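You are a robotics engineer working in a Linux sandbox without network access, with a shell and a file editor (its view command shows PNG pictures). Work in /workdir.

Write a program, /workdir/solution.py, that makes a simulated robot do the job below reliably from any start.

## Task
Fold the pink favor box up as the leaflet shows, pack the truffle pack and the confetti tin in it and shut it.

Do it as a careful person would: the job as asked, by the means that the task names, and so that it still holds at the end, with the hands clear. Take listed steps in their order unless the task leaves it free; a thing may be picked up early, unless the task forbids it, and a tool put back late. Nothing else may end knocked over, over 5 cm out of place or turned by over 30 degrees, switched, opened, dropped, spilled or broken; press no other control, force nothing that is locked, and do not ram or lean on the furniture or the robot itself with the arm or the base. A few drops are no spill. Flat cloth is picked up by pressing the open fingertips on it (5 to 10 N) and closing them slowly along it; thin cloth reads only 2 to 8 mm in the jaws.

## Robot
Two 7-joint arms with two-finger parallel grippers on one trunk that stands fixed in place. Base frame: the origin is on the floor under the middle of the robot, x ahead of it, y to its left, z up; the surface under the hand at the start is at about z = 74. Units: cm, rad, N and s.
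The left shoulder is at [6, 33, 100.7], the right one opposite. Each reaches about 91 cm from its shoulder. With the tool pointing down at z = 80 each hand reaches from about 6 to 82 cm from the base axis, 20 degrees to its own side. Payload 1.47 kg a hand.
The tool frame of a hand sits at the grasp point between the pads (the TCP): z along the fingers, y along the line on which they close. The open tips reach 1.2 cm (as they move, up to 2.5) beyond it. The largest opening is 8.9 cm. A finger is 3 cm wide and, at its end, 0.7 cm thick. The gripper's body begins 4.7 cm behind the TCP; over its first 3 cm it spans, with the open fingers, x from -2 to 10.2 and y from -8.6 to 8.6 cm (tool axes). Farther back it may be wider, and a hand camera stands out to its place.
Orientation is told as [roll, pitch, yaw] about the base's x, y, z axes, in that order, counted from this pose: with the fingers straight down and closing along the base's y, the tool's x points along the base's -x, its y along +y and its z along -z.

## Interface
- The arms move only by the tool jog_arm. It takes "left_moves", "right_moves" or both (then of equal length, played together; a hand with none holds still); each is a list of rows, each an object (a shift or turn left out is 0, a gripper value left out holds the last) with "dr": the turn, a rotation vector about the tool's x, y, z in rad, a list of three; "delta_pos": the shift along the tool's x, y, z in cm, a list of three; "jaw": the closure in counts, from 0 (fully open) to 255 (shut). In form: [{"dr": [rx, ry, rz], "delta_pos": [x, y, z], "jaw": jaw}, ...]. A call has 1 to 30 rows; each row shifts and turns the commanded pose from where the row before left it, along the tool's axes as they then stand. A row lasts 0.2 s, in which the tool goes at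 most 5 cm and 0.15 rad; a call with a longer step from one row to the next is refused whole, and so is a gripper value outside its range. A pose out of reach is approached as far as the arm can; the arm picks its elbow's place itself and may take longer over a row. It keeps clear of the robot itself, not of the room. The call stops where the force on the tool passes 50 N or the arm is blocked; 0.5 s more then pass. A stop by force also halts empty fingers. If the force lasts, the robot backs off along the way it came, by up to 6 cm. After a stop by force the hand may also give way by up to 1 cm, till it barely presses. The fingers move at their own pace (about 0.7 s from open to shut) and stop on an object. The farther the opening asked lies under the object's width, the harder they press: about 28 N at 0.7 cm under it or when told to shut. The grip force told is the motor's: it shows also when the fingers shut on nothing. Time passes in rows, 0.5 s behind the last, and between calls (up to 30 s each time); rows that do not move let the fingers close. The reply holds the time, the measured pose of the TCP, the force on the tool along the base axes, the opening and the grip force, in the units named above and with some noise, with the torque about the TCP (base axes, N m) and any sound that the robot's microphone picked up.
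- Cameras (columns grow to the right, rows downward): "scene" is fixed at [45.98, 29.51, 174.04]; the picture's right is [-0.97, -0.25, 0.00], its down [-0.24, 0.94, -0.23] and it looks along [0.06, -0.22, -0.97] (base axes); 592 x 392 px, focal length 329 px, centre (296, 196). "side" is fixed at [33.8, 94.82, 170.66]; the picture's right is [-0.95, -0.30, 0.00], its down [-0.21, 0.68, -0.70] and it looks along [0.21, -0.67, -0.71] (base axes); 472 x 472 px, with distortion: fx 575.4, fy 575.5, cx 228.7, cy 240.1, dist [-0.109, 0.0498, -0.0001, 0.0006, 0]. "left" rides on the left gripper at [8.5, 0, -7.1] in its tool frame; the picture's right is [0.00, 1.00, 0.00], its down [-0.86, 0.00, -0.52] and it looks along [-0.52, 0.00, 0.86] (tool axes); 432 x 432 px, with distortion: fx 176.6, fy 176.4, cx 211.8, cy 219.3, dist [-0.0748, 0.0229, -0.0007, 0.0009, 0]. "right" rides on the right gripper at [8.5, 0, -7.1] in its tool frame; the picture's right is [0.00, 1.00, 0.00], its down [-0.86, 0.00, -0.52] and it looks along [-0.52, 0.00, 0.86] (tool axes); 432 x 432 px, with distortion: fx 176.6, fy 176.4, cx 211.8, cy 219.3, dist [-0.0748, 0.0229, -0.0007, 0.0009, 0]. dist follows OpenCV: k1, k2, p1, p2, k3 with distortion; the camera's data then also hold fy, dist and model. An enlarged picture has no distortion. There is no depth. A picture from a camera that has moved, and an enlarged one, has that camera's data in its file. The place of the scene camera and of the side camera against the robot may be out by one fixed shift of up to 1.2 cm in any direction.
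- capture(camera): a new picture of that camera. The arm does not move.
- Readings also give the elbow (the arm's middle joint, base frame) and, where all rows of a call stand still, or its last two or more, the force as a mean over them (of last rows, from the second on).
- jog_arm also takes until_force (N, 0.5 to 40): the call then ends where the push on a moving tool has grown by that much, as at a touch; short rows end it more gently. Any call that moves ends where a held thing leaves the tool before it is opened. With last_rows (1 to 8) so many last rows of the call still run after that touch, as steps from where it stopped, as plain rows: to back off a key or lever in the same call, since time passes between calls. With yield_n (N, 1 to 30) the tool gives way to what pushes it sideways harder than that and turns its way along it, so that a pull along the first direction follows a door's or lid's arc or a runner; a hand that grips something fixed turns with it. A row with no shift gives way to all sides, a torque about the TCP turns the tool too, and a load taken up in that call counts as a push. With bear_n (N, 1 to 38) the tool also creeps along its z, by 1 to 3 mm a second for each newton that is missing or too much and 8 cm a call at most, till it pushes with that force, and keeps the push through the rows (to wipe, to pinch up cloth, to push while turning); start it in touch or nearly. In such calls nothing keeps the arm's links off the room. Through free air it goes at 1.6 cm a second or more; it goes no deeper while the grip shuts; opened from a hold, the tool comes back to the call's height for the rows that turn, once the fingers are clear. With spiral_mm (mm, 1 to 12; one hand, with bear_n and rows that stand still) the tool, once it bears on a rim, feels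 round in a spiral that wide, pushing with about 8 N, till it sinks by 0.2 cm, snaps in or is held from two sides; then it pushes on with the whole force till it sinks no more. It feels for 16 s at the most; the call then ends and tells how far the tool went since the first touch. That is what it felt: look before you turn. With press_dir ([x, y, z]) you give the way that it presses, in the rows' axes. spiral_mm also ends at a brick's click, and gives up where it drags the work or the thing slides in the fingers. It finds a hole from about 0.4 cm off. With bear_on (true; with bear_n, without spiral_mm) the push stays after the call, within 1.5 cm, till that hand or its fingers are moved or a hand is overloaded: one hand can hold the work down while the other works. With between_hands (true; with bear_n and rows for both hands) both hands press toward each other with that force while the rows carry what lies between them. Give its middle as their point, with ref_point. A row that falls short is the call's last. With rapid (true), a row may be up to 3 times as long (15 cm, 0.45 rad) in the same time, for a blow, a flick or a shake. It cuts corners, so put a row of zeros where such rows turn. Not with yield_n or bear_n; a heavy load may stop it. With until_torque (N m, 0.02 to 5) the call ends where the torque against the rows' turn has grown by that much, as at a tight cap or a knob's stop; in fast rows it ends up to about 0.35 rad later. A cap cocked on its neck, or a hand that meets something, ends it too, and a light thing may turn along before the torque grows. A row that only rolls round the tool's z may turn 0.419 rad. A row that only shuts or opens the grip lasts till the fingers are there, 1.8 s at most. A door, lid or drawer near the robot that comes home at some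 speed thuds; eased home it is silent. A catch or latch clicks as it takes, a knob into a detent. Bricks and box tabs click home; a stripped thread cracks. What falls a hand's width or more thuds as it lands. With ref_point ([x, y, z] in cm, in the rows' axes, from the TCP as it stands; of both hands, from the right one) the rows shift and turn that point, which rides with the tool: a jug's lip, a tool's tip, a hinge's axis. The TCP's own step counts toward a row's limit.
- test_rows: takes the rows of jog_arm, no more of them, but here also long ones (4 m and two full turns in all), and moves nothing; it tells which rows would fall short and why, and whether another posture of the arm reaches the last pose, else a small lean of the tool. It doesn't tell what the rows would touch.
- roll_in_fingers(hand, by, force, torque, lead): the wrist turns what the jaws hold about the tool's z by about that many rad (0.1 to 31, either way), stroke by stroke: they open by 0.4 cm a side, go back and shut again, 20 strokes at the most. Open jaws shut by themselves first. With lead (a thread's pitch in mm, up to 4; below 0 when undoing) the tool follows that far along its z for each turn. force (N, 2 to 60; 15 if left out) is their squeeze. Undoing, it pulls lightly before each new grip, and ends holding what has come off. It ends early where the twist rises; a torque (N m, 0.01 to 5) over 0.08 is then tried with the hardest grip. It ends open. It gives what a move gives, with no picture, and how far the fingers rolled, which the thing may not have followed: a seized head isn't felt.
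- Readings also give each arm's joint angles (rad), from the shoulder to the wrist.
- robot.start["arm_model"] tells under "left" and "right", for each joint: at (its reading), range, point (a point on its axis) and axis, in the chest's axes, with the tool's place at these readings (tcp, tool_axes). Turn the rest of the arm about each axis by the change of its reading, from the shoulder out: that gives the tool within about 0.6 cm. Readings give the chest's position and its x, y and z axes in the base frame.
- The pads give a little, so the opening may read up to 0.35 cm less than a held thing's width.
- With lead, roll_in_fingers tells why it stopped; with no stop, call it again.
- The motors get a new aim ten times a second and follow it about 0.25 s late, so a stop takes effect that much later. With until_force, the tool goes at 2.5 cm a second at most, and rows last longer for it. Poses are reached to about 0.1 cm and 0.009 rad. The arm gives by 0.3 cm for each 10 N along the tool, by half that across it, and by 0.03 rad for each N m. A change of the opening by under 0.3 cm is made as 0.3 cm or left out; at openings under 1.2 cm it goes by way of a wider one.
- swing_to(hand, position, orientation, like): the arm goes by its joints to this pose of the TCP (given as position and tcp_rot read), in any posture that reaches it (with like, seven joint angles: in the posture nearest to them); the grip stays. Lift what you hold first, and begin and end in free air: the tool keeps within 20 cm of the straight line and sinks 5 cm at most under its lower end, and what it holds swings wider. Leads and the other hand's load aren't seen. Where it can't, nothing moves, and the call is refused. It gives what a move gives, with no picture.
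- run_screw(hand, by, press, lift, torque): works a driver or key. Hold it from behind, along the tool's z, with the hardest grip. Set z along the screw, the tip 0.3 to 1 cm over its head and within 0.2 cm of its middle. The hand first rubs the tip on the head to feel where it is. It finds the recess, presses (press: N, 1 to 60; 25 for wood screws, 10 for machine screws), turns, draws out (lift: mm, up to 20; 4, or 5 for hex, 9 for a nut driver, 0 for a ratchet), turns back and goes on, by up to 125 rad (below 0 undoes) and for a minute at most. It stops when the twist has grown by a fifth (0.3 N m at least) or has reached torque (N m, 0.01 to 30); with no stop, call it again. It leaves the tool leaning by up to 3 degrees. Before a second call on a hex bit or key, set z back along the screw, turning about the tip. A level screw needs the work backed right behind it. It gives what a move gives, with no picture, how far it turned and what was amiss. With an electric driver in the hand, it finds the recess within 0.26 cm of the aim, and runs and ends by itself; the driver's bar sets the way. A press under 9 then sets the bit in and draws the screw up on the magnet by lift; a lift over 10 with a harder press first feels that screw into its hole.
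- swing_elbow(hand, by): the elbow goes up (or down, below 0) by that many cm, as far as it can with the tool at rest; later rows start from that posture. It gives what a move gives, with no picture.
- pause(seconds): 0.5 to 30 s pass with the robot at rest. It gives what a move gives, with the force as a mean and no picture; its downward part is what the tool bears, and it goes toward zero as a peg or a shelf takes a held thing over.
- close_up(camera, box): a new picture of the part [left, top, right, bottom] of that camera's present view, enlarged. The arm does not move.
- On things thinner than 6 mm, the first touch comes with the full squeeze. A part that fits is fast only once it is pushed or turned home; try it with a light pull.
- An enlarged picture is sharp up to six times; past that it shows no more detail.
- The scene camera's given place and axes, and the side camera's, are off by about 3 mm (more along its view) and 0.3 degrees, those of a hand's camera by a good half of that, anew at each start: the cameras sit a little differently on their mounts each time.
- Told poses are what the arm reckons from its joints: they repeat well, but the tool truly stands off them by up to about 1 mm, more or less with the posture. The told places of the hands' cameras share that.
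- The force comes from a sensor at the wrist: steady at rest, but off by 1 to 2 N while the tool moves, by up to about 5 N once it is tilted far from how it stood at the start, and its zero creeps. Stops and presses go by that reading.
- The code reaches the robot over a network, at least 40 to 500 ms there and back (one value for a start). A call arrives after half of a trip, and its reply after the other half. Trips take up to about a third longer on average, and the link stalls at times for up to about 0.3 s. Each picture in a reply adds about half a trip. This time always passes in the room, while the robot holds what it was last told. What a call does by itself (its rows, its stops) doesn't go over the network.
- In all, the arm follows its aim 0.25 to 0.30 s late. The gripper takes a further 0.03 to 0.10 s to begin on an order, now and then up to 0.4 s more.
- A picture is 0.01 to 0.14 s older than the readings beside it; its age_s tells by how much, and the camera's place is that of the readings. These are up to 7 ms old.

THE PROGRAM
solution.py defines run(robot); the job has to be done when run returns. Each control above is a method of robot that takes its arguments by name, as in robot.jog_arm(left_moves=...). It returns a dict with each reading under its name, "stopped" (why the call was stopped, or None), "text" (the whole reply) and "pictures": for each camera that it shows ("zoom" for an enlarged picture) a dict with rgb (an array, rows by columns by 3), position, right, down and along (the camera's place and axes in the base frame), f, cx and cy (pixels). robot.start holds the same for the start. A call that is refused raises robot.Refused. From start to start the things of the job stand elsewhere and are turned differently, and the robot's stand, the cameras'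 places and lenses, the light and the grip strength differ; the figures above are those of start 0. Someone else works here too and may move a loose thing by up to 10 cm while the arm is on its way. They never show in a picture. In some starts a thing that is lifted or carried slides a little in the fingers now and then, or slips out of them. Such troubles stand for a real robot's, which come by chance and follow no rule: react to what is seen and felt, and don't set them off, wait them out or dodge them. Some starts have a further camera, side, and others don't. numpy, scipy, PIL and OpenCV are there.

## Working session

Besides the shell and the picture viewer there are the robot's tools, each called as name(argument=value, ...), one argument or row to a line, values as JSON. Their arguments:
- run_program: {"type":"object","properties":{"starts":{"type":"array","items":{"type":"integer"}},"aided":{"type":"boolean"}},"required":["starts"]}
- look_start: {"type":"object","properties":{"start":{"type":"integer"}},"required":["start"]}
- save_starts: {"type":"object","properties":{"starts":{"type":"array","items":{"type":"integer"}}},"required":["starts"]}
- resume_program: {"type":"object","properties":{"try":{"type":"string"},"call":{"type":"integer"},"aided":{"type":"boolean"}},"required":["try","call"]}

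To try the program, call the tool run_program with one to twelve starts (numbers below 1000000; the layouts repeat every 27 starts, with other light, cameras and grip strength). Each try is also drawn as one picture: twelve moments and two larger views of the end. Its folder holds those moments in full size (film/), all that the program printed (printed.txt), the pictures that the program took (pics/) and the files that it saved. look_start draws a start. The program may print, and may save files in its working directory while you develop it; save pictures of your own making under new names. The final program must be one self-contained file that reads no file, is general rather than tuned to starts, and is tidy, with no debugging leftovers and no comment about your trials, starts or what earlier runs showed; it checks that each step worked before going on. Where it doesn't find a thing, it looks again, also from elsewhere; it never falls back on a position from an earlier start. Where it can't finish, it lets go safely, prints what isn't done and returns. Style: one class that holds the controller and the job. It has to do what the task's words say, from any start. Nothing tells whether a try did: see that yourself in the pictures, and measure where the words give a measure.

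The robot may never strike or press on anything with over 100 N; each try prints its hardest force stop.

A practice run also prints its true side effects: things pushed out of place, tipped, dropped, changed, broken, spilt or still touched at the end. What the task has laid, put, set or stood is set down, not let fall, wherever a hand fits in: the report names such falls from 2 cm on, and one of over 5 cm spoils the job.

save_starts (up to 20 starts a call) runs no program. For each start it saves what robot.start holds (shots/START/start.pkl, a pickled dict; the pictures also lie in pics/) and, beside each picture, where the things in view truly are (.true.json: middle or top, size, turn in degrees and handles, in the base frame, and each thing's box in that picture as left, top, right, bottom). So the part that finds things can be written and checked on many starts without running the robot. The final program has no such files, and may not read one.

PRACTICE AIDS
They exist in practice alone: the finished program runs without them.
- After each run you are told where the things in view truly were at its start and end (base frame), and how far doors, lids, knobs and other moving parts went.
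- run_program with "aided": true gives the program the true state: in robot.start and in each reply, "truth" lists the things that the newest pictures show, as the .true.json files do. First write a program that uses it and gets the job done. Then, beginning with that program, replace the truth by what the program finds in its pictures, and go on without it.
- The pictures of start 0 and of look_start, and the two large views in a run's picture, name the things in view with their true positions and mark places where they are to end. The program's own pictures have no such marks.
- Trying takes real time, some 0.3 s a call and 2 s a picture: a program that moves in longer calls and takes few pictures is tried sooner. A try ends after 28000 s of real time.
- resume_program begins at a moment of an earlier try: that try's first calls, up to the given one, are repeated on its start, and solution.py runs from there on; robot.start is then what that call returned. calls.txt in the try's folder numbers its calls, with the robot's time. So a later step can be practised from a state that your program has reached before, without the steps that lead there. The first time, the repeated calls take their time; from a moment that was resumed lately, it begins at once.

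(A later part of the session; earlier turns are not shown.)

```bash
cd /workdir; cat src/arm.py; cat src/sight.py
```

```text
class BoxPacker:
    """Controller and job. Points are in box axes; the fore hand works at the front wall, the aft hand at the lid."""

    def __init__(self, robot):
        self.robot = robot
        self.reading = robot.start
        self.arms = {hand: {key: np.array(value, float) for key, value in robot.start['arm_model'][hand].items()}
                     for hand in HANDS}
        self.chest = np.array(robot.start['chest position'], float)
        self.aim = {hand: self.pose(hand) for hand in HANDS}
        self.width = {hand: self.opening(hand) for hand in HANDS}
        self.touch = {}
        self.clicks = 0
        self.table = 74.0
        self.folds = dict.fromkeys(PANELS, 0.0)
        self.mounts = {camera: np.zeros(6) for camera in (*HANDS, 'scene')}
        self.items = {}
        self.edge, self.end = MAP_CORNER[0], np.inf
        self.bare = np.zeros(MAP_SHAPE, bool)
        self.set_frame((0.0, 0.0, 0.0))

    # Readings and frames

    def note(self, reply):
        if 'left_position' in reply:
            self.reading = reply
        self.clicks += sum(line.count('click') for line in re.findall('heard:.*', reply['text']))
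        return reply

    def pose(self, hand):
        rotation = Rot.from_euler('xyz', self.reading[hand + '_tcp_rot']).as_matrix() @ TOOL_DOWN
        return np.array(self.reading[hand + '_position'], float), rotation

    def opening(self, hand):
        return self.reading[hand + '_gripper_width']

    def force(self, hand):
        return np.array(self.reading[hand + '_contact_force']) @ self.axes

    def set_frame(self, pose):
        self.box = np.array(pose, float)
        self.origin = np.array([pose[0], pose[1], self.table])
        self.axes = box_axes(pose[2])
        self.mirror = np.sign(np.linalg.det(self.axes))
        self.aft, self.fore = HANDS[::int(self.mirror)]

    def world(self, points):
        return self.origin + np.asarray(points, float) @ self.axes.T

    def local(self, points):
        return (points - self.origin) @ self.axes

    def azimuth(self, degrees):
        """The box azimuth of a base-frame azimuth."""
        x, y, _ = heading(degrees) @ self.axes
        return np.degrees(np.arctan2(y, x))

    def place(self, point, attitude, width=0.0, finger=None):
        """Waypoint with the fingertips' middle, or the pad tip of the finger on the side `finger`, at a box point."""
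        offset = np.array([0.0, 0.0, tip_reach(width)])
        if finger is not None:
            offset[1] = np.sign(attitude[:, 1] @ finger) * width / 2
        rotation = self.axes @ attitude @ np.diag([1.0, self.mirror, 1.0])
        return self.world(np.asarray(point, float) - attitude @ offset), rotation, width

    def against(self, point, normal, attitude, gap=0.0):
        """Waypoint with the shut fingers touching a board at this point of its mid-plane, from the normal's side."""
        n = normal @ attitude
        corners = np.array([[1.6, 0.62, 0.0], [0.8, 1.3, -0.8]]) * [*-np.clip(5 * n[:2], -1, 1), 1]
        return self.place(point + (BOARD + gap) * normal - attitude @ corners[np.argmin(corners @ n)], attitude)

    def shifted(self, hand, by=(0, 0, 0), width=None):
        position, rotation = self.aim[hand]
        return position + self.axes @ np.asarray(by, float), rotation, self.width[hand] if width is None else width

    def aimed_tip(self, hand, finger=None):
        """Box point at which the fingertips' middle, or one pad tip, is aimed."""
        (position, rotation), width = self.aim[hand], self.width[hand]
        side = 0.0 if finger is None else np.sign(rotation[:, 1] @ self.axes @ finger)
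        return self.local(position + rotation @ (0.0, side * width / 2, tip_reach(width)))

    # Moving

    def move(self, paths, step=4.0, twist=0.14, carrying=False, **options):
        """Run each hand through its waypoints, together; tells whether a touch ended the move."""
        paths = {hand: path if isinstance(path, list) else [path] for hand, path in paths.items()}
        poses = {hand: [self.shifted(hand)] for hand in paths}
        for i in range(max(map(len, paths.values()))):
            legs = {}
            for hand, path in paths.items():
                (p0, r0, w0), (p1, r1, w1) = poses[hand][-1], path[min(i, len(path) - 1)]
                legs[hand] = p1 - p0, Rot.from_matrix(r0.T @ r1).as_rotvec(), w1 - w0
            count = np.ceil(max(max(np.linalg.norm(dp) / step, np.linalg.norm(dr) / twist, abs(dw) / step / 2, 0.5)
                                for dp, dr, dw in legs.values()) - 1e-6)
            for hand, (dp, dr, dw) in legs.items():
                p, r, w = poses[hand][-1]
                poses[hand] += [(p + t * dp, r @ Rot.from_rotvec(t * dr).as_matrix(), w + t * dw)
                                for t in np.arange(1, count + 1) / count]
        done, total = 0, len(next(iter(poses.values()))) - 1
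        while done < total:
            last = min(done + 30, total)
            rows = {hand + '_moves': self.rows(hand, poses[hand][done + 1:last + 1]) for hand in poses}
            reply = self.note(self.robot.jog_arm(**rows, **options))
            stop = reply['stopped'] or ''
            row = re.search(r'row (\d+)', stop)
            done = done + int(row.group(1)) if row else last
            for hand in poses:
                position, rotation, self.width[hand] = poses[hand][done]
                self.aim[hand] = position, rotation
            meant = {hand: self.shifted(hand) for hand in HANDS}
            if stop:
                self.resync({hand: path[done][0] - path[done - 1][0] for hand, path in poses.items()
                             if 'on the row' in stop})
            if 'out of reach' in reply['text']:
                self.resync({})
                raise Trouble('a place is out of reach')
            if 'as much as was asked' in stop:
                return True
            if 'left the tool' in stop and not carrying:
                self.move(meant, step, twist)
            elif stop:
                raise Trouble('the arm was ' + stop)
        return False

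    def rows(self, hand, poses):
        rows, (p0, r0, w0) = [], self.shifted(hand)
        for p, r, w in poses:
            rows.append({'delta_pos': (r0.T @ (p - p0)).tolist(), 'dr': Rot.from_matrix(r0.T @ r).as_rotvec().tolist()})
            if abs(w - w0) > 1e-6:
                rows[-1]['jaw'] = int(np.clip(round(255 * (1 - w / OPEN)), 0, 255))
            p0, r0, w0 = p, r, w
        return rows

    def resync(self, lines):
        """After a stop the robot aims where it stands, or at the nearest point of the row that it was in."""
        for hand in HANDS:
            line, (position, rotation) = unit(lines.get(hand, np.zeros(3))), self.aim[hand]
            along = position + line * (line @ (self.pose(hand)[0] - position))
            self.aim[hand] = (along, rotation) if np.linalg.norm(line) > 0.5 else self.pose(hand)

    def wait(self, seconds):
        self.note(self.robot.pause(seconds=seconds))

    def steer(self, wishes, directions=np.eye(3), tolerance=1.2, give=0.04):
        """Nudge the hands till the forces on them along these box directions are as wished."""
        for _ in range(8):
            errors = {hand: np.asarray(wish) - directions @ self.force(hand) for hand, wish in wishes.items()}
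            if max(np.abs(error).max() for error in errors.values()) < tolerance:
                return
            self.move({hand: self.shifted(hand, -give * error @ directions) for hand, error in errors.items()}, step=0.4)

    def insist(self, hand, waypoint):
        """Make up for the arm's give till the hand truly stands at the waypoint, or meets a firm stop."""
        for _ in range(4):
            lack = (waypoint[0] - self.pose(hand)[0]) @ self.axes
            if np.linalg.norm(lack) < 0.08 or np.linalg.norm(self.force(hand)) > 20:
                return
            self.move({hand: self.shifted(hand, 0.9 * lack)}, step=0.3)

    def linkage(self, hand, angles):
        """The tool's pose at these joint angles, with a point and the axis of each joint."""
        arm = self.arms[hand]
        rotation, shift, points, axes = np.eye(3), self.chest, [], []
        for point, axis, angle in zip(arm['point'], unit(arm['axis']), angles - arm['at']):
            points.append(rotation @ point + shift)
            axes.append(rotation @ axis)
            rotation = rotation @ Rot.from_rotvec(axis * angle).as_matrix()
            shift = points[-1] - rotation @ point
        tool = Rot.from_matrix(arm['tool_axes'].T).as_matrix()
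        return rotation @ arm['tcp'] + shift, rotation @ tool, np.array(points), np.array(axes)

    def posture(self, hand, position, rotation):
        """Joint angles for a pose, with the elbow up."""
        easy = angles = np.array([0.3, 0.3, 0.0, 1.8, 0.0, 1.1, 0.0])
        for i in range(40):
            tcp, tool, points, axes = self.linkage(hand, angles)
            error = np.r_[(position - tcp) / 30, Rot.from_matrix(rotation @ tool.T).as_rotvec()]
            jacobian = np.vstack([np.cross(axes, tcp - points).T / 30, axes.T])
            inverse = jacobian.T @ np.linalg.inv(jacobian @ jacobian.T + 1e-4 * np.eye(6))
            ease = (easy - angles) * (0.2, 0.2, 0.6, 0.2, 0.2, 0.2, 0.0) * (i < 35)
            change = inverse @ error + ease - inverse @ jacobian @ ease
            angles = np.clip(angles + change / max(1.0, np.abs(change).max() / 0.3), *self.arms[hand]['range'].T)
        return angles

    def rise(self, hand, height=TRAVEL):
        lack = height - self.aimed_tip(hand)[2]
        if lack > 1.0:
            self.move({hand: self.shifted(hand, lack * UP)})

    def travel(self, hand, waypoint):
        """Go up clear of everything, then by the joints to a waypoint, or to travel height above it."""
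        self.rise(hand)
        position, rotation, width = waypoint
        position = position + UP * max(self.table + TRAVEL - position[2] - rotation[2, 2] * tip_reach(width), 0.0)
        self.note(self.robot.swing_to(hand=hand, position=position.tolist(),
                                      orientation=Rot.from_matrix(rotation @ TOOL_DOWN.T).as_euler('xyz').tolist(),
                                      like=self.posture(hand, position, rotation).tolist()))
        self.aim[hand] = position, rotation
        if self.reading['stopped']:
            self.resync({})
            raise Trouble('the arm was ' + self.reading['stopped'])
        if abs(width - self.width[hand]) > 0.1:
            self.move({hand: self.shifted(hand, width=width)})

    def stand_by(self, hand):
        """Take a hand back to its own side, out of the other's way and the cameras' view."""
        side = 1 if hand == 'left' else -1
        position = np.array([24.0, side * 52.0, self.table + 28])
        if np.linalg.norm(position - self.aim[hand][0]) > 1:
            self.travel(hand, (position, stance(-side * 45), self.width[hand]))

    # Seeing the box

    def picture(self, camera):
        return self.prepared(camera, self.note(self.robot.capture(camera=camera))['pictures'][camera])

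    @staticmethod
    def prepared(camera, picture):
        rgb = cv2.GaussianBlur(np.asarray(picture['rgb'], np.float32), (0, 0), 0.6)
        return {**picture, 'camera': camera, 'rgb': rgb, 'position': np.array(picture['position'], float),
                'axes': np.array([picture['right'], picture['down'], picture['along']], float).T}

    def mounted(self, picture, mount=None):
        """The picture with its camera's place corrected for how it sits on its mount."""
        mount = self.mounts[picture['camera']] if mount is None else mount
        return {**picture, 'position': picture['position'] + picture['axes'] @ mount[:3],
                'axes': picture['axes'] @ Rot.from_rotvec(mount[3:], degrees=True).as_matrix()}

    def top_view(self, picture, height):
        rows, columns = np.indices(MAP_SHAPE) / MAP_SCALE
        points = np.stack([rows + MAP_CORNER[0], columns + MAP_CORNER[1], np.full(MAP_SHAPE, self.table + height)], -1)
        return sample(picture['rgb'], project(self.mounted(picture), points)[0])

    @staticmethod
    def pinkness(rgb):
        """Red and blue over green, against the brightness; overexposed red counts as pink."""
        r, g, b = np.moveaxis(rgb, -1, 0)
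        return (0.8 * r + 0.2 * np.minimum(b, r) - g) / (r + g + 30) + 0.06 * np.clip((r - 238) / 14, 0, 1)

    def placings(self, pose, folds):
        """For each panel, the rotation and shift that take its flat points to the base frame."""
        placings = {'base': (box_axes(pose[2]), np.array([pose[0], pose[1], self.table]))}
        for name, (parent, outline, azimuth) in PANELS.items():
            if parent:
                spin = Rot.from_rotvec(heading(azimuth - 90) * folds[name], degrees=True).as_matrix()
                rotation, shift = placings[parent]
                placings[name] = rotation @ spin, shift + rotation @ (outline[0] - spin @ outline[0])
        return placings

    def surface(self):
        """Base-frame points along the edges of all panels."""
        return np.concatenate([dense(PANELS[name][1]) @ rotation.T + shift
                               for name, (rotation, shift) in self.placings(self.box, self.folds).items()])

    def faces(self, picture, placings):
        """For each panel, the flat outline of the face that it turns to the camera, and that face's pixels."""
        faces = {}
        for name, (rotation, shift) in placings.items():
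            outline = PANELS[name][1]
            outline = outline + BOARD * UP * np.sign((picture['position'] - shift - rotation @ outline[0]) @ rotation[:, 2])
            outline = dense(outline)
            faces[name] = outline, *project(picture, outline @ rotation.T + shift)
        return faces

    def contour(self, picture, placings, reach):
        """Points on the model's silhouette, each with the nearest place across it where the picture's pink ends."""
        picture = self.mounted(picture)
        faces = self.faces(picture, placings)
        cover = painted([pixels for _, pixels, _ in faces.values()], picture['rgb'].shape[:2]).astype(np.float32)
        names = np.concatenate([[name] * len(face[0]) for name, face in faces.items()])
        flat, pixels, depth = (np.concatenate(part) for part in zip(*faces.values()))
        before, after = (np.concatenate([unit(k * (np.roll(p, -k, 0) - p)) for _, p, _ in faces.values()]) for k in (-1, 1))
        normal = after[:, ::-1] * (1, -1)
        size = depth / picture['f']
        probe = np.maximum(0.45 / size, 2.0)[:, None, None] * normal[:, None] * [[-1], [1]]
        inner, outer = sample(cover, pixels[:, None] + probe).T
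        normal *= np.sign(inner - outer)[:, None]
        keep = (np.abs(inner - outer) > 0.9) & ((before * after).sum(1) > 0.97) & (depth > 4)
        if not keep.any():
            return None
        names, flat, pixels, normal, size = (a[keep] for a in (names, flat, pixels, normal, size))

        span = np.maximum(reach / size, 2.0)
        steps = np.linspace(-1, 1, 61) * (span + 3)[:, None]
        colours = sample(picture['rgb'], pixels[:, None] + steps[..., None] * normal[:, None])
        lag = np.ceil(2.2 / (steps[:, 1] - steps[:, 0])).astype(int)[:, None]
        rows, columns = np.indices(steps.shape)
        inside, outside = colours[rows, np.maximum(columns - lag, 0)], colours[rows, np.minimum(columns + lag, 60)]
        level = ((colours - (inside + outside) / 2) * unit(inside - outside)).sum(-1)
        falls = ((level > 0) & (np.roll(level, -1, 1) <= 0) & (np.abs(steps) < span[:, None])
                 & (np.linalg.norm(inside - outside, axis=-1) > 25) & (self.pinkness(inside) > 0.025)
                 & (self.pinkness(outside) < 0.6 * self.pinkness(inside) - 0.02))
        nearest = np.where(falls, np.abs(steps), np.inf).argmin(1)
        rows = np.flatnonzero(falls.any(1))
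        a, b = level[rows, nearest[rows]], level[rows, nearest[rows] + 1]
        offset = steps[rows, nearest[rows]] + a / (a - b) * (steps[rows, 1] - steps[rows, 0])
        return {'names': names[rows], 'flat': flat[rows], 'normal': normal[rows], 'size': size[rows],
                'seen': pixels[rows] + offset[:, None] * normal[rows], 'asked': len(names)}

    def fit(self, pictures, loose=(), reaches=(1.2, 0.8, 0.5, 0.3), calibrate=False):
        """Match the model's pose, its loose folds and, if asked, the mounts; gives the share of the silhouette met."""
        cameras = sorted({picture['camera'] for picture in pictures}) if calibrate else []
        prior = np.r_[self.box, [self.folds[name] for name in loose], np.zeros(6 * len(cameras))]
        spread = np.r_[1.0, 1.0, 3.0, [10.0] * len(loose),
                       [v for camera in cameras for v in [0.2 if camera in HANDS else 0.8] * 3 + [0.25] * 3]]

        def unpack(values):
            folds = {**self.folds, **dict(zip(loose, values[3:]))}
            return values[:3], folds, {**self.mounts, **dict(zip(cameras, values[3 + len(loose):].reshape(-1, 6)))}

        def misses(values):
            pose, folds, mounts = unpack(values)
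            placings, result = self.placings(pose, folds), []
            for picture, found in matches:
                points = found['flat'].copy()
                for name, rows in found['rows'].items():
                    points[rows] = points[rows] @ placings[name][0].T + placings[name][1]
                pixels = project(self.mounted(picture, mounts[picture['camera']]), points)[0]
                result.append(((pixels - found['seen']) * found['normal']).sum(1) * found['size'])
            return np.concatenate(result)

        values = prior.copy()
        for reach in reaches:
            pose, folds, self.mounts = unpack(values)
            matches = [(picture, self.contour(picture, self.placings(pose, folds), reach)) for picture in pictures]
            matches = [(picture, found) for picture, found in matches if found and len(found['names'])]
            if sum(len(found['names']) for _, found in matches) < 25:
                return 0.0
            for _, found in matches:
                found['rows'] = {name: found['names'] == name for name in set(found['names'])}
            noise = 3 * np.hypot(0.05, 0.4 * np.concatenate([found['size'] for _, found in matches]))
            for _ in range(3):
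                miss = misses(values)
                slopes = np.stack([(misses(values + 0.01 * e) - miss) / 0.01 for e in np.eye(len(values))], 1)
                weight = 1 / (1 + (miss / (0.4 * reach)) ** 2) ** 2 / noise ** 2
                firmness = slopes.T @ (slopes * weight[:, None]) + np.diag(spread ** -2.0)
                values = values - np.linalg.solve(firmness, slopes.T @ (weight * miss) + (values - prior) / spread ** 2)
        pose, self.folds, self.mounts = unpack(values)
        self.set_frame(pose)
        return (np.abs(misses(values)) < 0.6 * reaches[-1]).sum() / sum(found['asked'] for _, found in matches)

    def gauge(self, picture, name):
        """Set one fold to the angle, near or far from the expected one, at which the model best covers the pink."""
        picture = self.mounted(picture)
        pink = np.clip((self.pinkness(picture['rgb']) - 0.015) / 0.03, -1, 1) * (picture['rgb'].max(-1) > 45)
        pixel_area = (np.linalg.norm(picture['position'] - self.origin) / picture['f']) ** 2

        def merit(angle):
            faces = self.faces(picture, self.placings(self.box, {**self.folds, name: angle}))
            cover = painted([pixels for _, pixels, _ in faces.values()], pink.shape)
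            return (cover * pink).sum() * pixel_area - 0.06 * abs(angle - self.folds[name])
        self.folds[name] = max([self.folds[name], *range(0, 111, 6)], key=merit)

    def search(self, picture, yaws):
        """Find the box anywhere in the top view by its pink footprint."""
        height = 3.0 if any(self.folds.values()) else 0.3
        pink = np.nan_to_num(self.pinkness(self.top_view(picture, height)))
        score = np.clip((pink - 0.045) / 0.02, -1, 1).astype(np.float32)[::2, ::2]
        best = -np.inf, None
        for yaw in yaws:
            placings = self.placings((0, 0, yaw), self.folds)
            outlines = [(PANELS[name][1] @ rotation.T + shift)[:, 1::-1] for name, (rotation, shift) in placings.items()]
            shape = painted([(outline + 33) * MAP_SCALE / 2 for outline in outlines], (33 * MAP_SCALE + 1,) * 2)
            rim = cv2.dilate(shape, np.ones((7, 7), np.uint8)) - shape
            match = cv2.filter2D(score, -1, (shape - 1.0 * rim).astype(np.float32), borderType=cv2.BORDER_CONSTANT)
            cell = np.unravel_index(match.argmax(), match.shape)
            best = max(best, (match.max(), (*(MAP_CORNER + np.array(cell) * 2 / MAP_SCALE), yaw)))
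        self.set_frame(best[1])

    def look(self, hand, point, height, camera=0.0, lean=10.0):
        """A picture by the hand's camera from straight above a box point."""
        attitude = stance(camera, camera + 180, lean)
        tips = np.array([*point[:2], height]) - attitude @ (8.5, 0.0, -7.1 - tip_reach(0.0))
        self.travel(hand, self.place(tips, attitude))
        self.wait(0.5)
        return self.picture(hand)

    def overviews(self):
        """Pictures of the whole table, one after the other: by the scene camera, then by each hand."""
        for hand in HANDS:
            self.stand_by(hand)
        yield self.picture('scene')
        for hand, y in zip(HANDS, (18.0, -18.0)):
            picture = self.look(hand, self.local(np.array([50.0, y, 0.0])), 40, self.azimuth(0.0), 30)
            self.stand_by(hand)
            yield picture

    def find_box(self, yaws):
        former = self.box
        for picture in self.overviews():
            self.search(picture, yaws)
            if self.fit([picture], reaches=(2.5, 2.0, 1.2, 0.8, 0.5)) > 0.45:
                return picture
        self.set_frame(former)
        raise Trouble('the box was not found')

    def locate(self, hand, loose=(), above=(0, 4), height=30, lean=10):
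        """Look at the box and measure its pose and the loose folds; search for it where it has moved."""
        former = self.box, dict(self.folds)
        for attempt in range(3):
            picture = self.look(hand, np.add(above, (-3 * (attempt == 2), 0)), height, lean=lean)
            for searched in (False, True):
                if searched:
                    self.search(picture, former[0][2] + np.arange(-40, 41, 4.0))
                self.fit([picture], reaches=(2.0, 1.2, 0.8))
                for name in loose:
                    self.gauge(picture, name)
                if self.fit([picture], loose) > (0.4 if self.touch else 0.55):
                    return picture
                self.set_frame(former[0])
                self.folds = dict(former[1])
            if attempt == 0 and not self.touch:
                self.find_box(former[0][2] + np.arange(-60, 61, 4.0))
                former = self.box, former[1]
        raise Trouble('the box does not look as it should')
```

```bash
cd /workdir; cat src/room.py; cat src/dev.py; cat src/e.py src/tail.py; cat off.py; cat t8.py
```

```text
    # Seeing the table and the items

    def shade(self, picture, height):
        """The cells of the top view at this height in which the picture shows the box."""
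        eye = self.mounted(picture)['position']
        outlines = [PANELS[name][1] @ rotation.T + shift
                    for name, (rotation, shift) in self.placings(self.box, self.folds).items()]
        return painted([cells(eye + (outline - eye) * (eye[2] - self.table - height) / (eye[2] - outline[:, 2:]))
                        for outline in outlines]) > 0

    def contrast(self, picture, height):
        """Top views of how unlike the bare table the picture is (from about 1 on: something else) and how much lighter."""
        around = spaced(self.shade(picture, 0.0))
        flat = np.log(self.top_view(picture, 0.0) + 10)
        bare = (self.bare if self.bare.any() else around < 6) & (around > 1) & np.isfinite(flat[..., 0])
        if bare.sum() < 500:
            return np.full((2, *MAP_SHAPE), np.nan)
        tones = flat[bare]
        tones = tones[tones[:, 1] - tones[:, 0] >= np.percentile(tones[:, 1] - tones[:, 0], 30)]
        tone = np.log(self.top_view(picture, height) + 10) - np.median(tones, 0)
        light = tone.mean(-1)
        tint = np.linalg.norm(tone - light[..., None], axis=-1)
        return np.hypot(tint / 0.09, np.maximum(light / 0.45, -light)), light

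    def spot(self, picture, name, height=0.0):
        """Whether the picture shows an item lying at this height, and the likeliest place and turn for it."""
        top = height + ITEMS[name][2]
        rgb = np.nan_to_num(self.top_view(picture, top))
        r, g, b = np.moveaxis(rgb / (rgb.sum(-1, keepdims=True) + 45), -1, 0)
        card = (spaced(self.shade(picture, top)) < 1) * np.clip((r - g - np.abs(b - g) / 2) / 0.02, 0, 1)
        unlike, lighter = np.nan_to_num(self.contrast(picture, top))
        thing = np.clip((lighter - 0.25) / 0.35 if name == TIN else (unlike - 0.7) / 0.6, 0, 1) * (1 - card)
        best, size = (-np.inf,), (16 * MAP_SCALE + 1,) * 2
        for yaw in np.arange(-90, 90, 180 if name == TIN else 6):
            core, body, gap, outer = (painted([(footprint(name, yaw, margin)[:, 1::-1] + 8) * MAP_SCALE], size)
                                      for margin in (-0.7, -0.1, 0.2, 1.0))
            core, brim, body, around = (mask / mask.sum() for mask in (core, body - core, body, outer - gap))
            colour = cv2.filter2D(g - b, -1, 3 * (brim - core) if name == TIN else around - body)
            match = cv2.filter2D(thing, -1, body - around) + np.minimum(6 * colour, 0.35)
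            best = max(best, (match.max(), np.unravel_index(match.argmax(), MAP_SHAPE), yaw))
        score, middle, yaw = best[0], MAP_CORNER + np.array(best[1]) / MAP_SCALE, best[2]
        for _ in range(3):
            moments = cv2.moments(thing * painted([cells(footprint(name, yaw, 0.4)[:, :2] + middle)]))
            middle = MAP_CORNER + np.array([moments['m01'], moments['m10']]) / max(moments['m00'], 1) / MAP_SCALE
            yaw = np.degrees(np.arctan2(2 * moments['mu11'], moments['mu02'] - moments['mu20'])) / 2
        return score > (0.95 if name == TIN else 0.75), middle, 0.0 if name == TIN else yaw

    def outline(self, name, margin=0.0):
        """The cells that an item takes where it was last seen."""
        middle, yaw = self.items[name]
        return painted([cells(footprint(name, yaw, margin)[:, :2] + middle)]) > 0

    def chart(self, picture):
        """Add to the map of the bare table what this picture shows of it, or what only the box and the items hide."""
        plain = ndimage.binary_opening(self.contrast(picture, 0.0)[0] < 1.0, iterations=2)
        hidden = spaced(self.shade(picture, 0.0)) < 1.0
        for name in self.items:
            hidden |= self.outline(name, 1.5)
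        x, y = np.indices(MAP_SHAPE) / MAP_SCALE + MAP_CORNER[:, None, None]
        if not self.bare.any():
            ahead = np.abs(y - self.box[1]) < 28
            self.edge = x[np.argmax((plain & ahead).sum(1) > 0.6 * (~hidden & ahead).sum(1) + 10), 0]
            band = (x > self.edge + 2) & (x < self.edge + 32)
            self.end = y[0, np.flatnonzero((plain & band).sum(0) > 0.6 * (~hidden & band).sum(0) + 10)[-1]]
        patches = ndimage.label((self.bare | plain | hidden) & (x > self.edge) & (y < self.end))[0]
        self.bare = patches == np.bincount(patches[patches > 0]).argmax()

    def clearance(self):
        """For each cell, how far off the nearest of the other things on the table stands."""
        x, y = np.indices(MAP_SHAPE) / MAP_SCALE + MAP_CORNER[:, None, None]
        things = ndimage.binary_opening(~self.bare & (x > self.edge + 2.5) & (y < self.end - 2.5), iterations=2)
        return spaced(things) - spaced(~things) - 0.7

    def nearer_hand(self, point=None):
        """The hand on whose side a base-frame point, or else the box, lies; the other is taken out of its way."""
        left = (self.world((0, 4, 0)) if point is None else point)[1] > 0
        self.stand_by(HANDS[int(left)])
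        return HANDS[int(not left)]

    def find(self, name, height=0.0):
        """Look closely at an item where it was last seen, else search for it; gives the hand that is over it."""
        def guesses():
            if name in self.items:
                yield self.items[name][0]
            for picture in self.overviews():
                yield self.spot(picture, name)[1]
        for middle in guesses():
            for _ in range(2):
                hand = self.nearer_hand(middle)
                middle = np.clip(middle, (self.edge, -55), (82, 55))
                picture = self.look(hand, self.local(np.array([*middle, 0])), 26, self.azimuth(0.0), 20)
                seen, *self.items[name] = self.spot(picture, name, height)
                if not seen:
                    del self.items[name]
                    break
                if np.linalg.norm(self.items[name][0] - middle) < 3:
                    self.chart(picture)
                    return hand
                middle = self.items[name][0]
        raise Trouble(f'the {name} was not found')

    def survey(self):
        """Find the blank and the items, and map the table."""
        overview = self.find_box(np.arange(-178, 180, 4.0))
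        near = self.locate(self.nearer_hand())
        self.fit([overview, near], reaches=(2.0, 1.2, 0.8, 0.5), calibrate=True)
        for name in ITEMS:
            seen, *place = self.spot(overview, name)
            if seen:
                self.items[name] = place
        self.chart(overview)
        for name in ITEMS:
            self.find(name)


np.set_printoptions(suppress=True, precision=2, linewidth=160)


class Dev(BoxPacker):
    def __init__(self, robot):
        self.truth, self.shown, self.count = {}, {}, 0
        if 'arm_model' not in robot.start:
            robot.start.update(MODEL)
        super().__init__(robot)
        self.note(robot.start)

    def note(self, reply):
        for line in re.findall('heard:.*', reply.get('text', '')):
            print('      SOUND', line[:100])
        if reply.get('stopped') and 'as much as' not in reply['stopped']:
            print('      STOP', reply['stopped'][:150])
        if 'out of reach' in reply.get('text', ''):
            print('      REACH', reply['text'][:300])
        for thing in reply.get('truth') or []:
            self.truth[thing['name']] = thing
        return super().note(reply)

    def picture(self, camera, *a):
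        p = super().picture(camera, *a)
        self.count += 1
        import pickle
        pickle.dump(dict(camera=camera, truth=self.truth, box=self.box, folds=self.folds, mounts=self.mounts, t=self.reading['time_s']), open('m%03d.pkl' % self.count, 'wb'))
        return p

    def fit(self, *a, **k):
        self.met = super().fit(*a, **k)
        return self.met

    def locate(self, hand, loose=(), *a, **k):
        n = self.count
        p = super().locate(hand, loose, *a, **k)
        self.show(f"see#{self.count - 1}{'!' * (self.count - n - 1)} {self.met:.2f} " + ' '.join(f"{''.join(w[0] for w in x.split()).upper()}={self.folds[x]:.0f}" for x in loose))
        return p

    def take(self, hand, name, camera, grasp, *a):
        print(f"   take {name[:3]} at {self.items[name][0]} true {self.truth.get(name, {}).get('centre')} cam {camera:.0f} {grasp}")
        return super().take(hand, name, camera, grasp, *a)

    def insist(self, hand, waypoint):
        super().insist(hand, waypoint)
        self.show(f'peak F {np.round(self.force(hand))}', hand if 'pink favor box' in self.truth else None)

    def calibrate(self):
        super().calibrate()
        self.show(f'calibrated {self.met:.2f} pose {self.box} edge {self.edge} end {self.end}')

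    def steps(self):
        def logged(text, step):
            def go():
                import pickle
                pickle.dump({k: getattr(self, k) for k in ('box', 'folds', 'mounts', 'items', 'edge', 'end', 'bare', 'clicks', 'width', 'arms', 'chest')}, open('s_%s.pkl' % text.split()[-1], 'wb'))
                print(f"{self.reading['time_s']:.0f}s == {text}")
                step()
            return go
        return [(t, logged(t, s)) for t, s in super().steps()][self.part]

    part = slice(None)

    def true_pose(self):
        b = self.truth['pink favor box']
        return np.array([*b['centre'][:2], b['yaw']])

    def state(self):
        if 'pink favor box' not in self.truth:
            return ''
        short = lambda n: ''.join(w[0] for w in n[15:].split()) + ('d' if n.endswith(' lid') else '')
        new = {k: v['now'] for k, v in sorted(self.truth.items()) if 'now' in v and abs(v['now'] - self.shown.get(k, 0)) > 0.9}
        self.shown.update(new)
        d = self.box - self.true_pose(); d[2] = (d[2] + 180) % 360 - 180
        return ' '.join(f'{short(k)}={v:.0f}' for k, v in new.items()) + f" err {d} tilt {self.truth['pink favor box']['tilt']}"

    def show(self, label, cam=None):
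        if cam:
            self.picture(cam)
        print(f"{self.reading['time_s']:.0f}s {label}: {self.state()}")

    def feel(self, label, hand):
        p, r = self.pose(hand)
        print(f"   {label} {hand} tip {self.local(p + r[:, 2] * tip_reach(self.opening(hand)))} F {self.force(hand)} w {self.opening(hand)}")

MODEL = {'arm_model': {'left': {'at': [-0.4597, 0.132, -0.245, 1.6343, 0.034, 1.3811, 2.4333], 'range': [[-3.0543, 3.0543], [-2.0246, 2.0595], [-3.0543, 3.0543], [-0.0524, 3.159], [-3.0543, 3.0543], [-1.6581, 3.1067], [-3.0543, 3.0543]], 'point': [[6.0, 33.0, 0.0], [6.0, 33.0, 0.0], [9.45, 34.71, 29.05], [13.41, 38.09, 28.38], [40.22, 60.75, 29.47], [40.22, 60.75, 29.47], [45.98, 65.68, 19.75]], 'axis': [[0.0, 0.0, -1.0], [-0.4437, 0.8962, 0.0], [-0.1179, -0.0584, -0.9913], [-0.646, 0.7627, 0.0319], [-0.7452, -0.6391, 0.1902], [-0.6512, 0.7589, -0.0014], [0.0004, 0.0022, 1.0]], 'tcp': [45.98, 65.64, 4.77], 'tool_axes': [[-1.0, -0.001, 0.0004], [-0.001, 1.0, -0.0022], [-0.0004, -0.0022, -1.0]]}, 'right': {'at': [1.3643, -0.6206, -0.7952, 2.1543, -0.4313, 1.4615, -2.4194], 'range': [[-3.0543, 3.0543], [-2.0246, 2.0595], [-3.0543, 3.0543], [-0.0524, 3.159], [-3.0543, 3.0543], [-1.6581, 3.1067], [-3.0543, 3.0543]], 'point': [[6.0, -33.0, 0.0], [6.0, -33.0, 0.0], [2.51, -49.68, 23.84], [6.79, -47.52, 25.97], [35.06, -26.95, 29.26], [35.06, -26.95, 29.26], [40.77, -21.93, 19.56]], 'axis': [[0.0, 0.0, 1.0], [-0.9788, 0.2049, 0.0], [-0.1192, -0.5692, 0.8135], [-0.5663, 0.712, 0.4152], [0.7463, 0.6567, -0.1085], [-0.6607, 0.7507, -0.0005], [0.0007, 0.0, -1.0]], 'tcp': [40.78, -21.93, 4.58], 'tool_axes': [[-1.0, 0.0005, -0.0007], [0.0005, 1.0, 0.0], [0.0007, 0.0, -1.0]]}}, 'chest position': [0.01, -0.0, 100.71]}


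def run(robot):
    j = Dev(robot); j.part = slice(0, 1); j.run()


def run(robot):
    BoxPacker(robot).run()
import sys,time,glob,pickle,json
from PIL import Image
src=''.join(open(f'/workdir/src/{n}.py').read() for n in ('head','arm','sight','room','job'))
exec(src)
np.set_printoptions(suppress=True,precision=2,linewidth=150)
from tools_view import load,truth
class FR:
    def __init__(s,n=0): s.start=load(n)
def J(n=0): return BoxPacker(FR(n))
def pics(run):
    d=glob.glob(f'/workdir/runs/{run}*')[0] if run!='last' else sorted(glob.glob('/workdir/runs/*'))[-1]
    fs=[f for f in sorted(glob.glob(d+'/pics/*.png')) if '/000_' not in f]; ms=sorted(glob.glob(d+'/m*.pkl')); out=[]
    for f,m in zip(fs[len(fs)-len(ms):],ms):
        p=json.load(open(f.replace('.png','.json'))); p['rgb']=np.array(Image.open(f).convert('RGB')); m=pickle.load(open(m,'rb'))
        p=BoxPacker.prepared(m['camera'],p); p['m']=m; out.append(p)
    return out
def tpose(p):
    b=p['m']['truth']['pink favor box']; return np.array([*b['centre'][:2],b['yaw']])
def err(j,T):
    d=j.box-T; d[2]=(d[2]+180)%360-180; return d
def overlay(j,p,k=2):
    im=cv2.resize(np.clip(p['rgb'],0,255).astype(np.uint8),None,fx=k,fy=k,interpolation=cv2.INTER_CUBIC); pl=j.placings(j.box,j.folds)
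    for _,px,_ in j.faces(j.mounted(p),pl).values(): cv2.polylines(im,[np.round(((px+0.5)*k-0.5)*16).astype(np.int32)],True,(0,0,255),1,cv2.LINE_AA,4)
    f=j.contour(p,pl,0.4)
    if f:
        for q in f['seen']: cv2.circle(im,tuple(np.round((q+0.5)*k-0.5).astype(int)),1,(0,255,0),-1)
    return im
def save(ims,cols=3):
    H=max(i.shape[0] for i in ims); W=max(i.shape[1] for i in ims); ims=[np.pad(i,((0,H-i.shape[0]),(0,W-i.shape[1]),(0,0))) for i in ims]
    while len(ims)%cols: ims.append(ims[0]*0)
    Image.fromarray(np.vstack([np.hstack(ims[i:i+cols]) for i in range(0,len(ims),cols)]).astype(np.uint8)).save('/workdir/tmp/a.png')
from off import *
ims=[]
for run,i in (('051_start9',1),('051_start24',1)):
    P=pics(run); j=J(); p=P[i]; j.set_frame(tpose(p)); print(j.fit([p]),err(j,tpose(p))); ims.append(overlay(j,p)[30:620,40:830])
save(ims,2)
```

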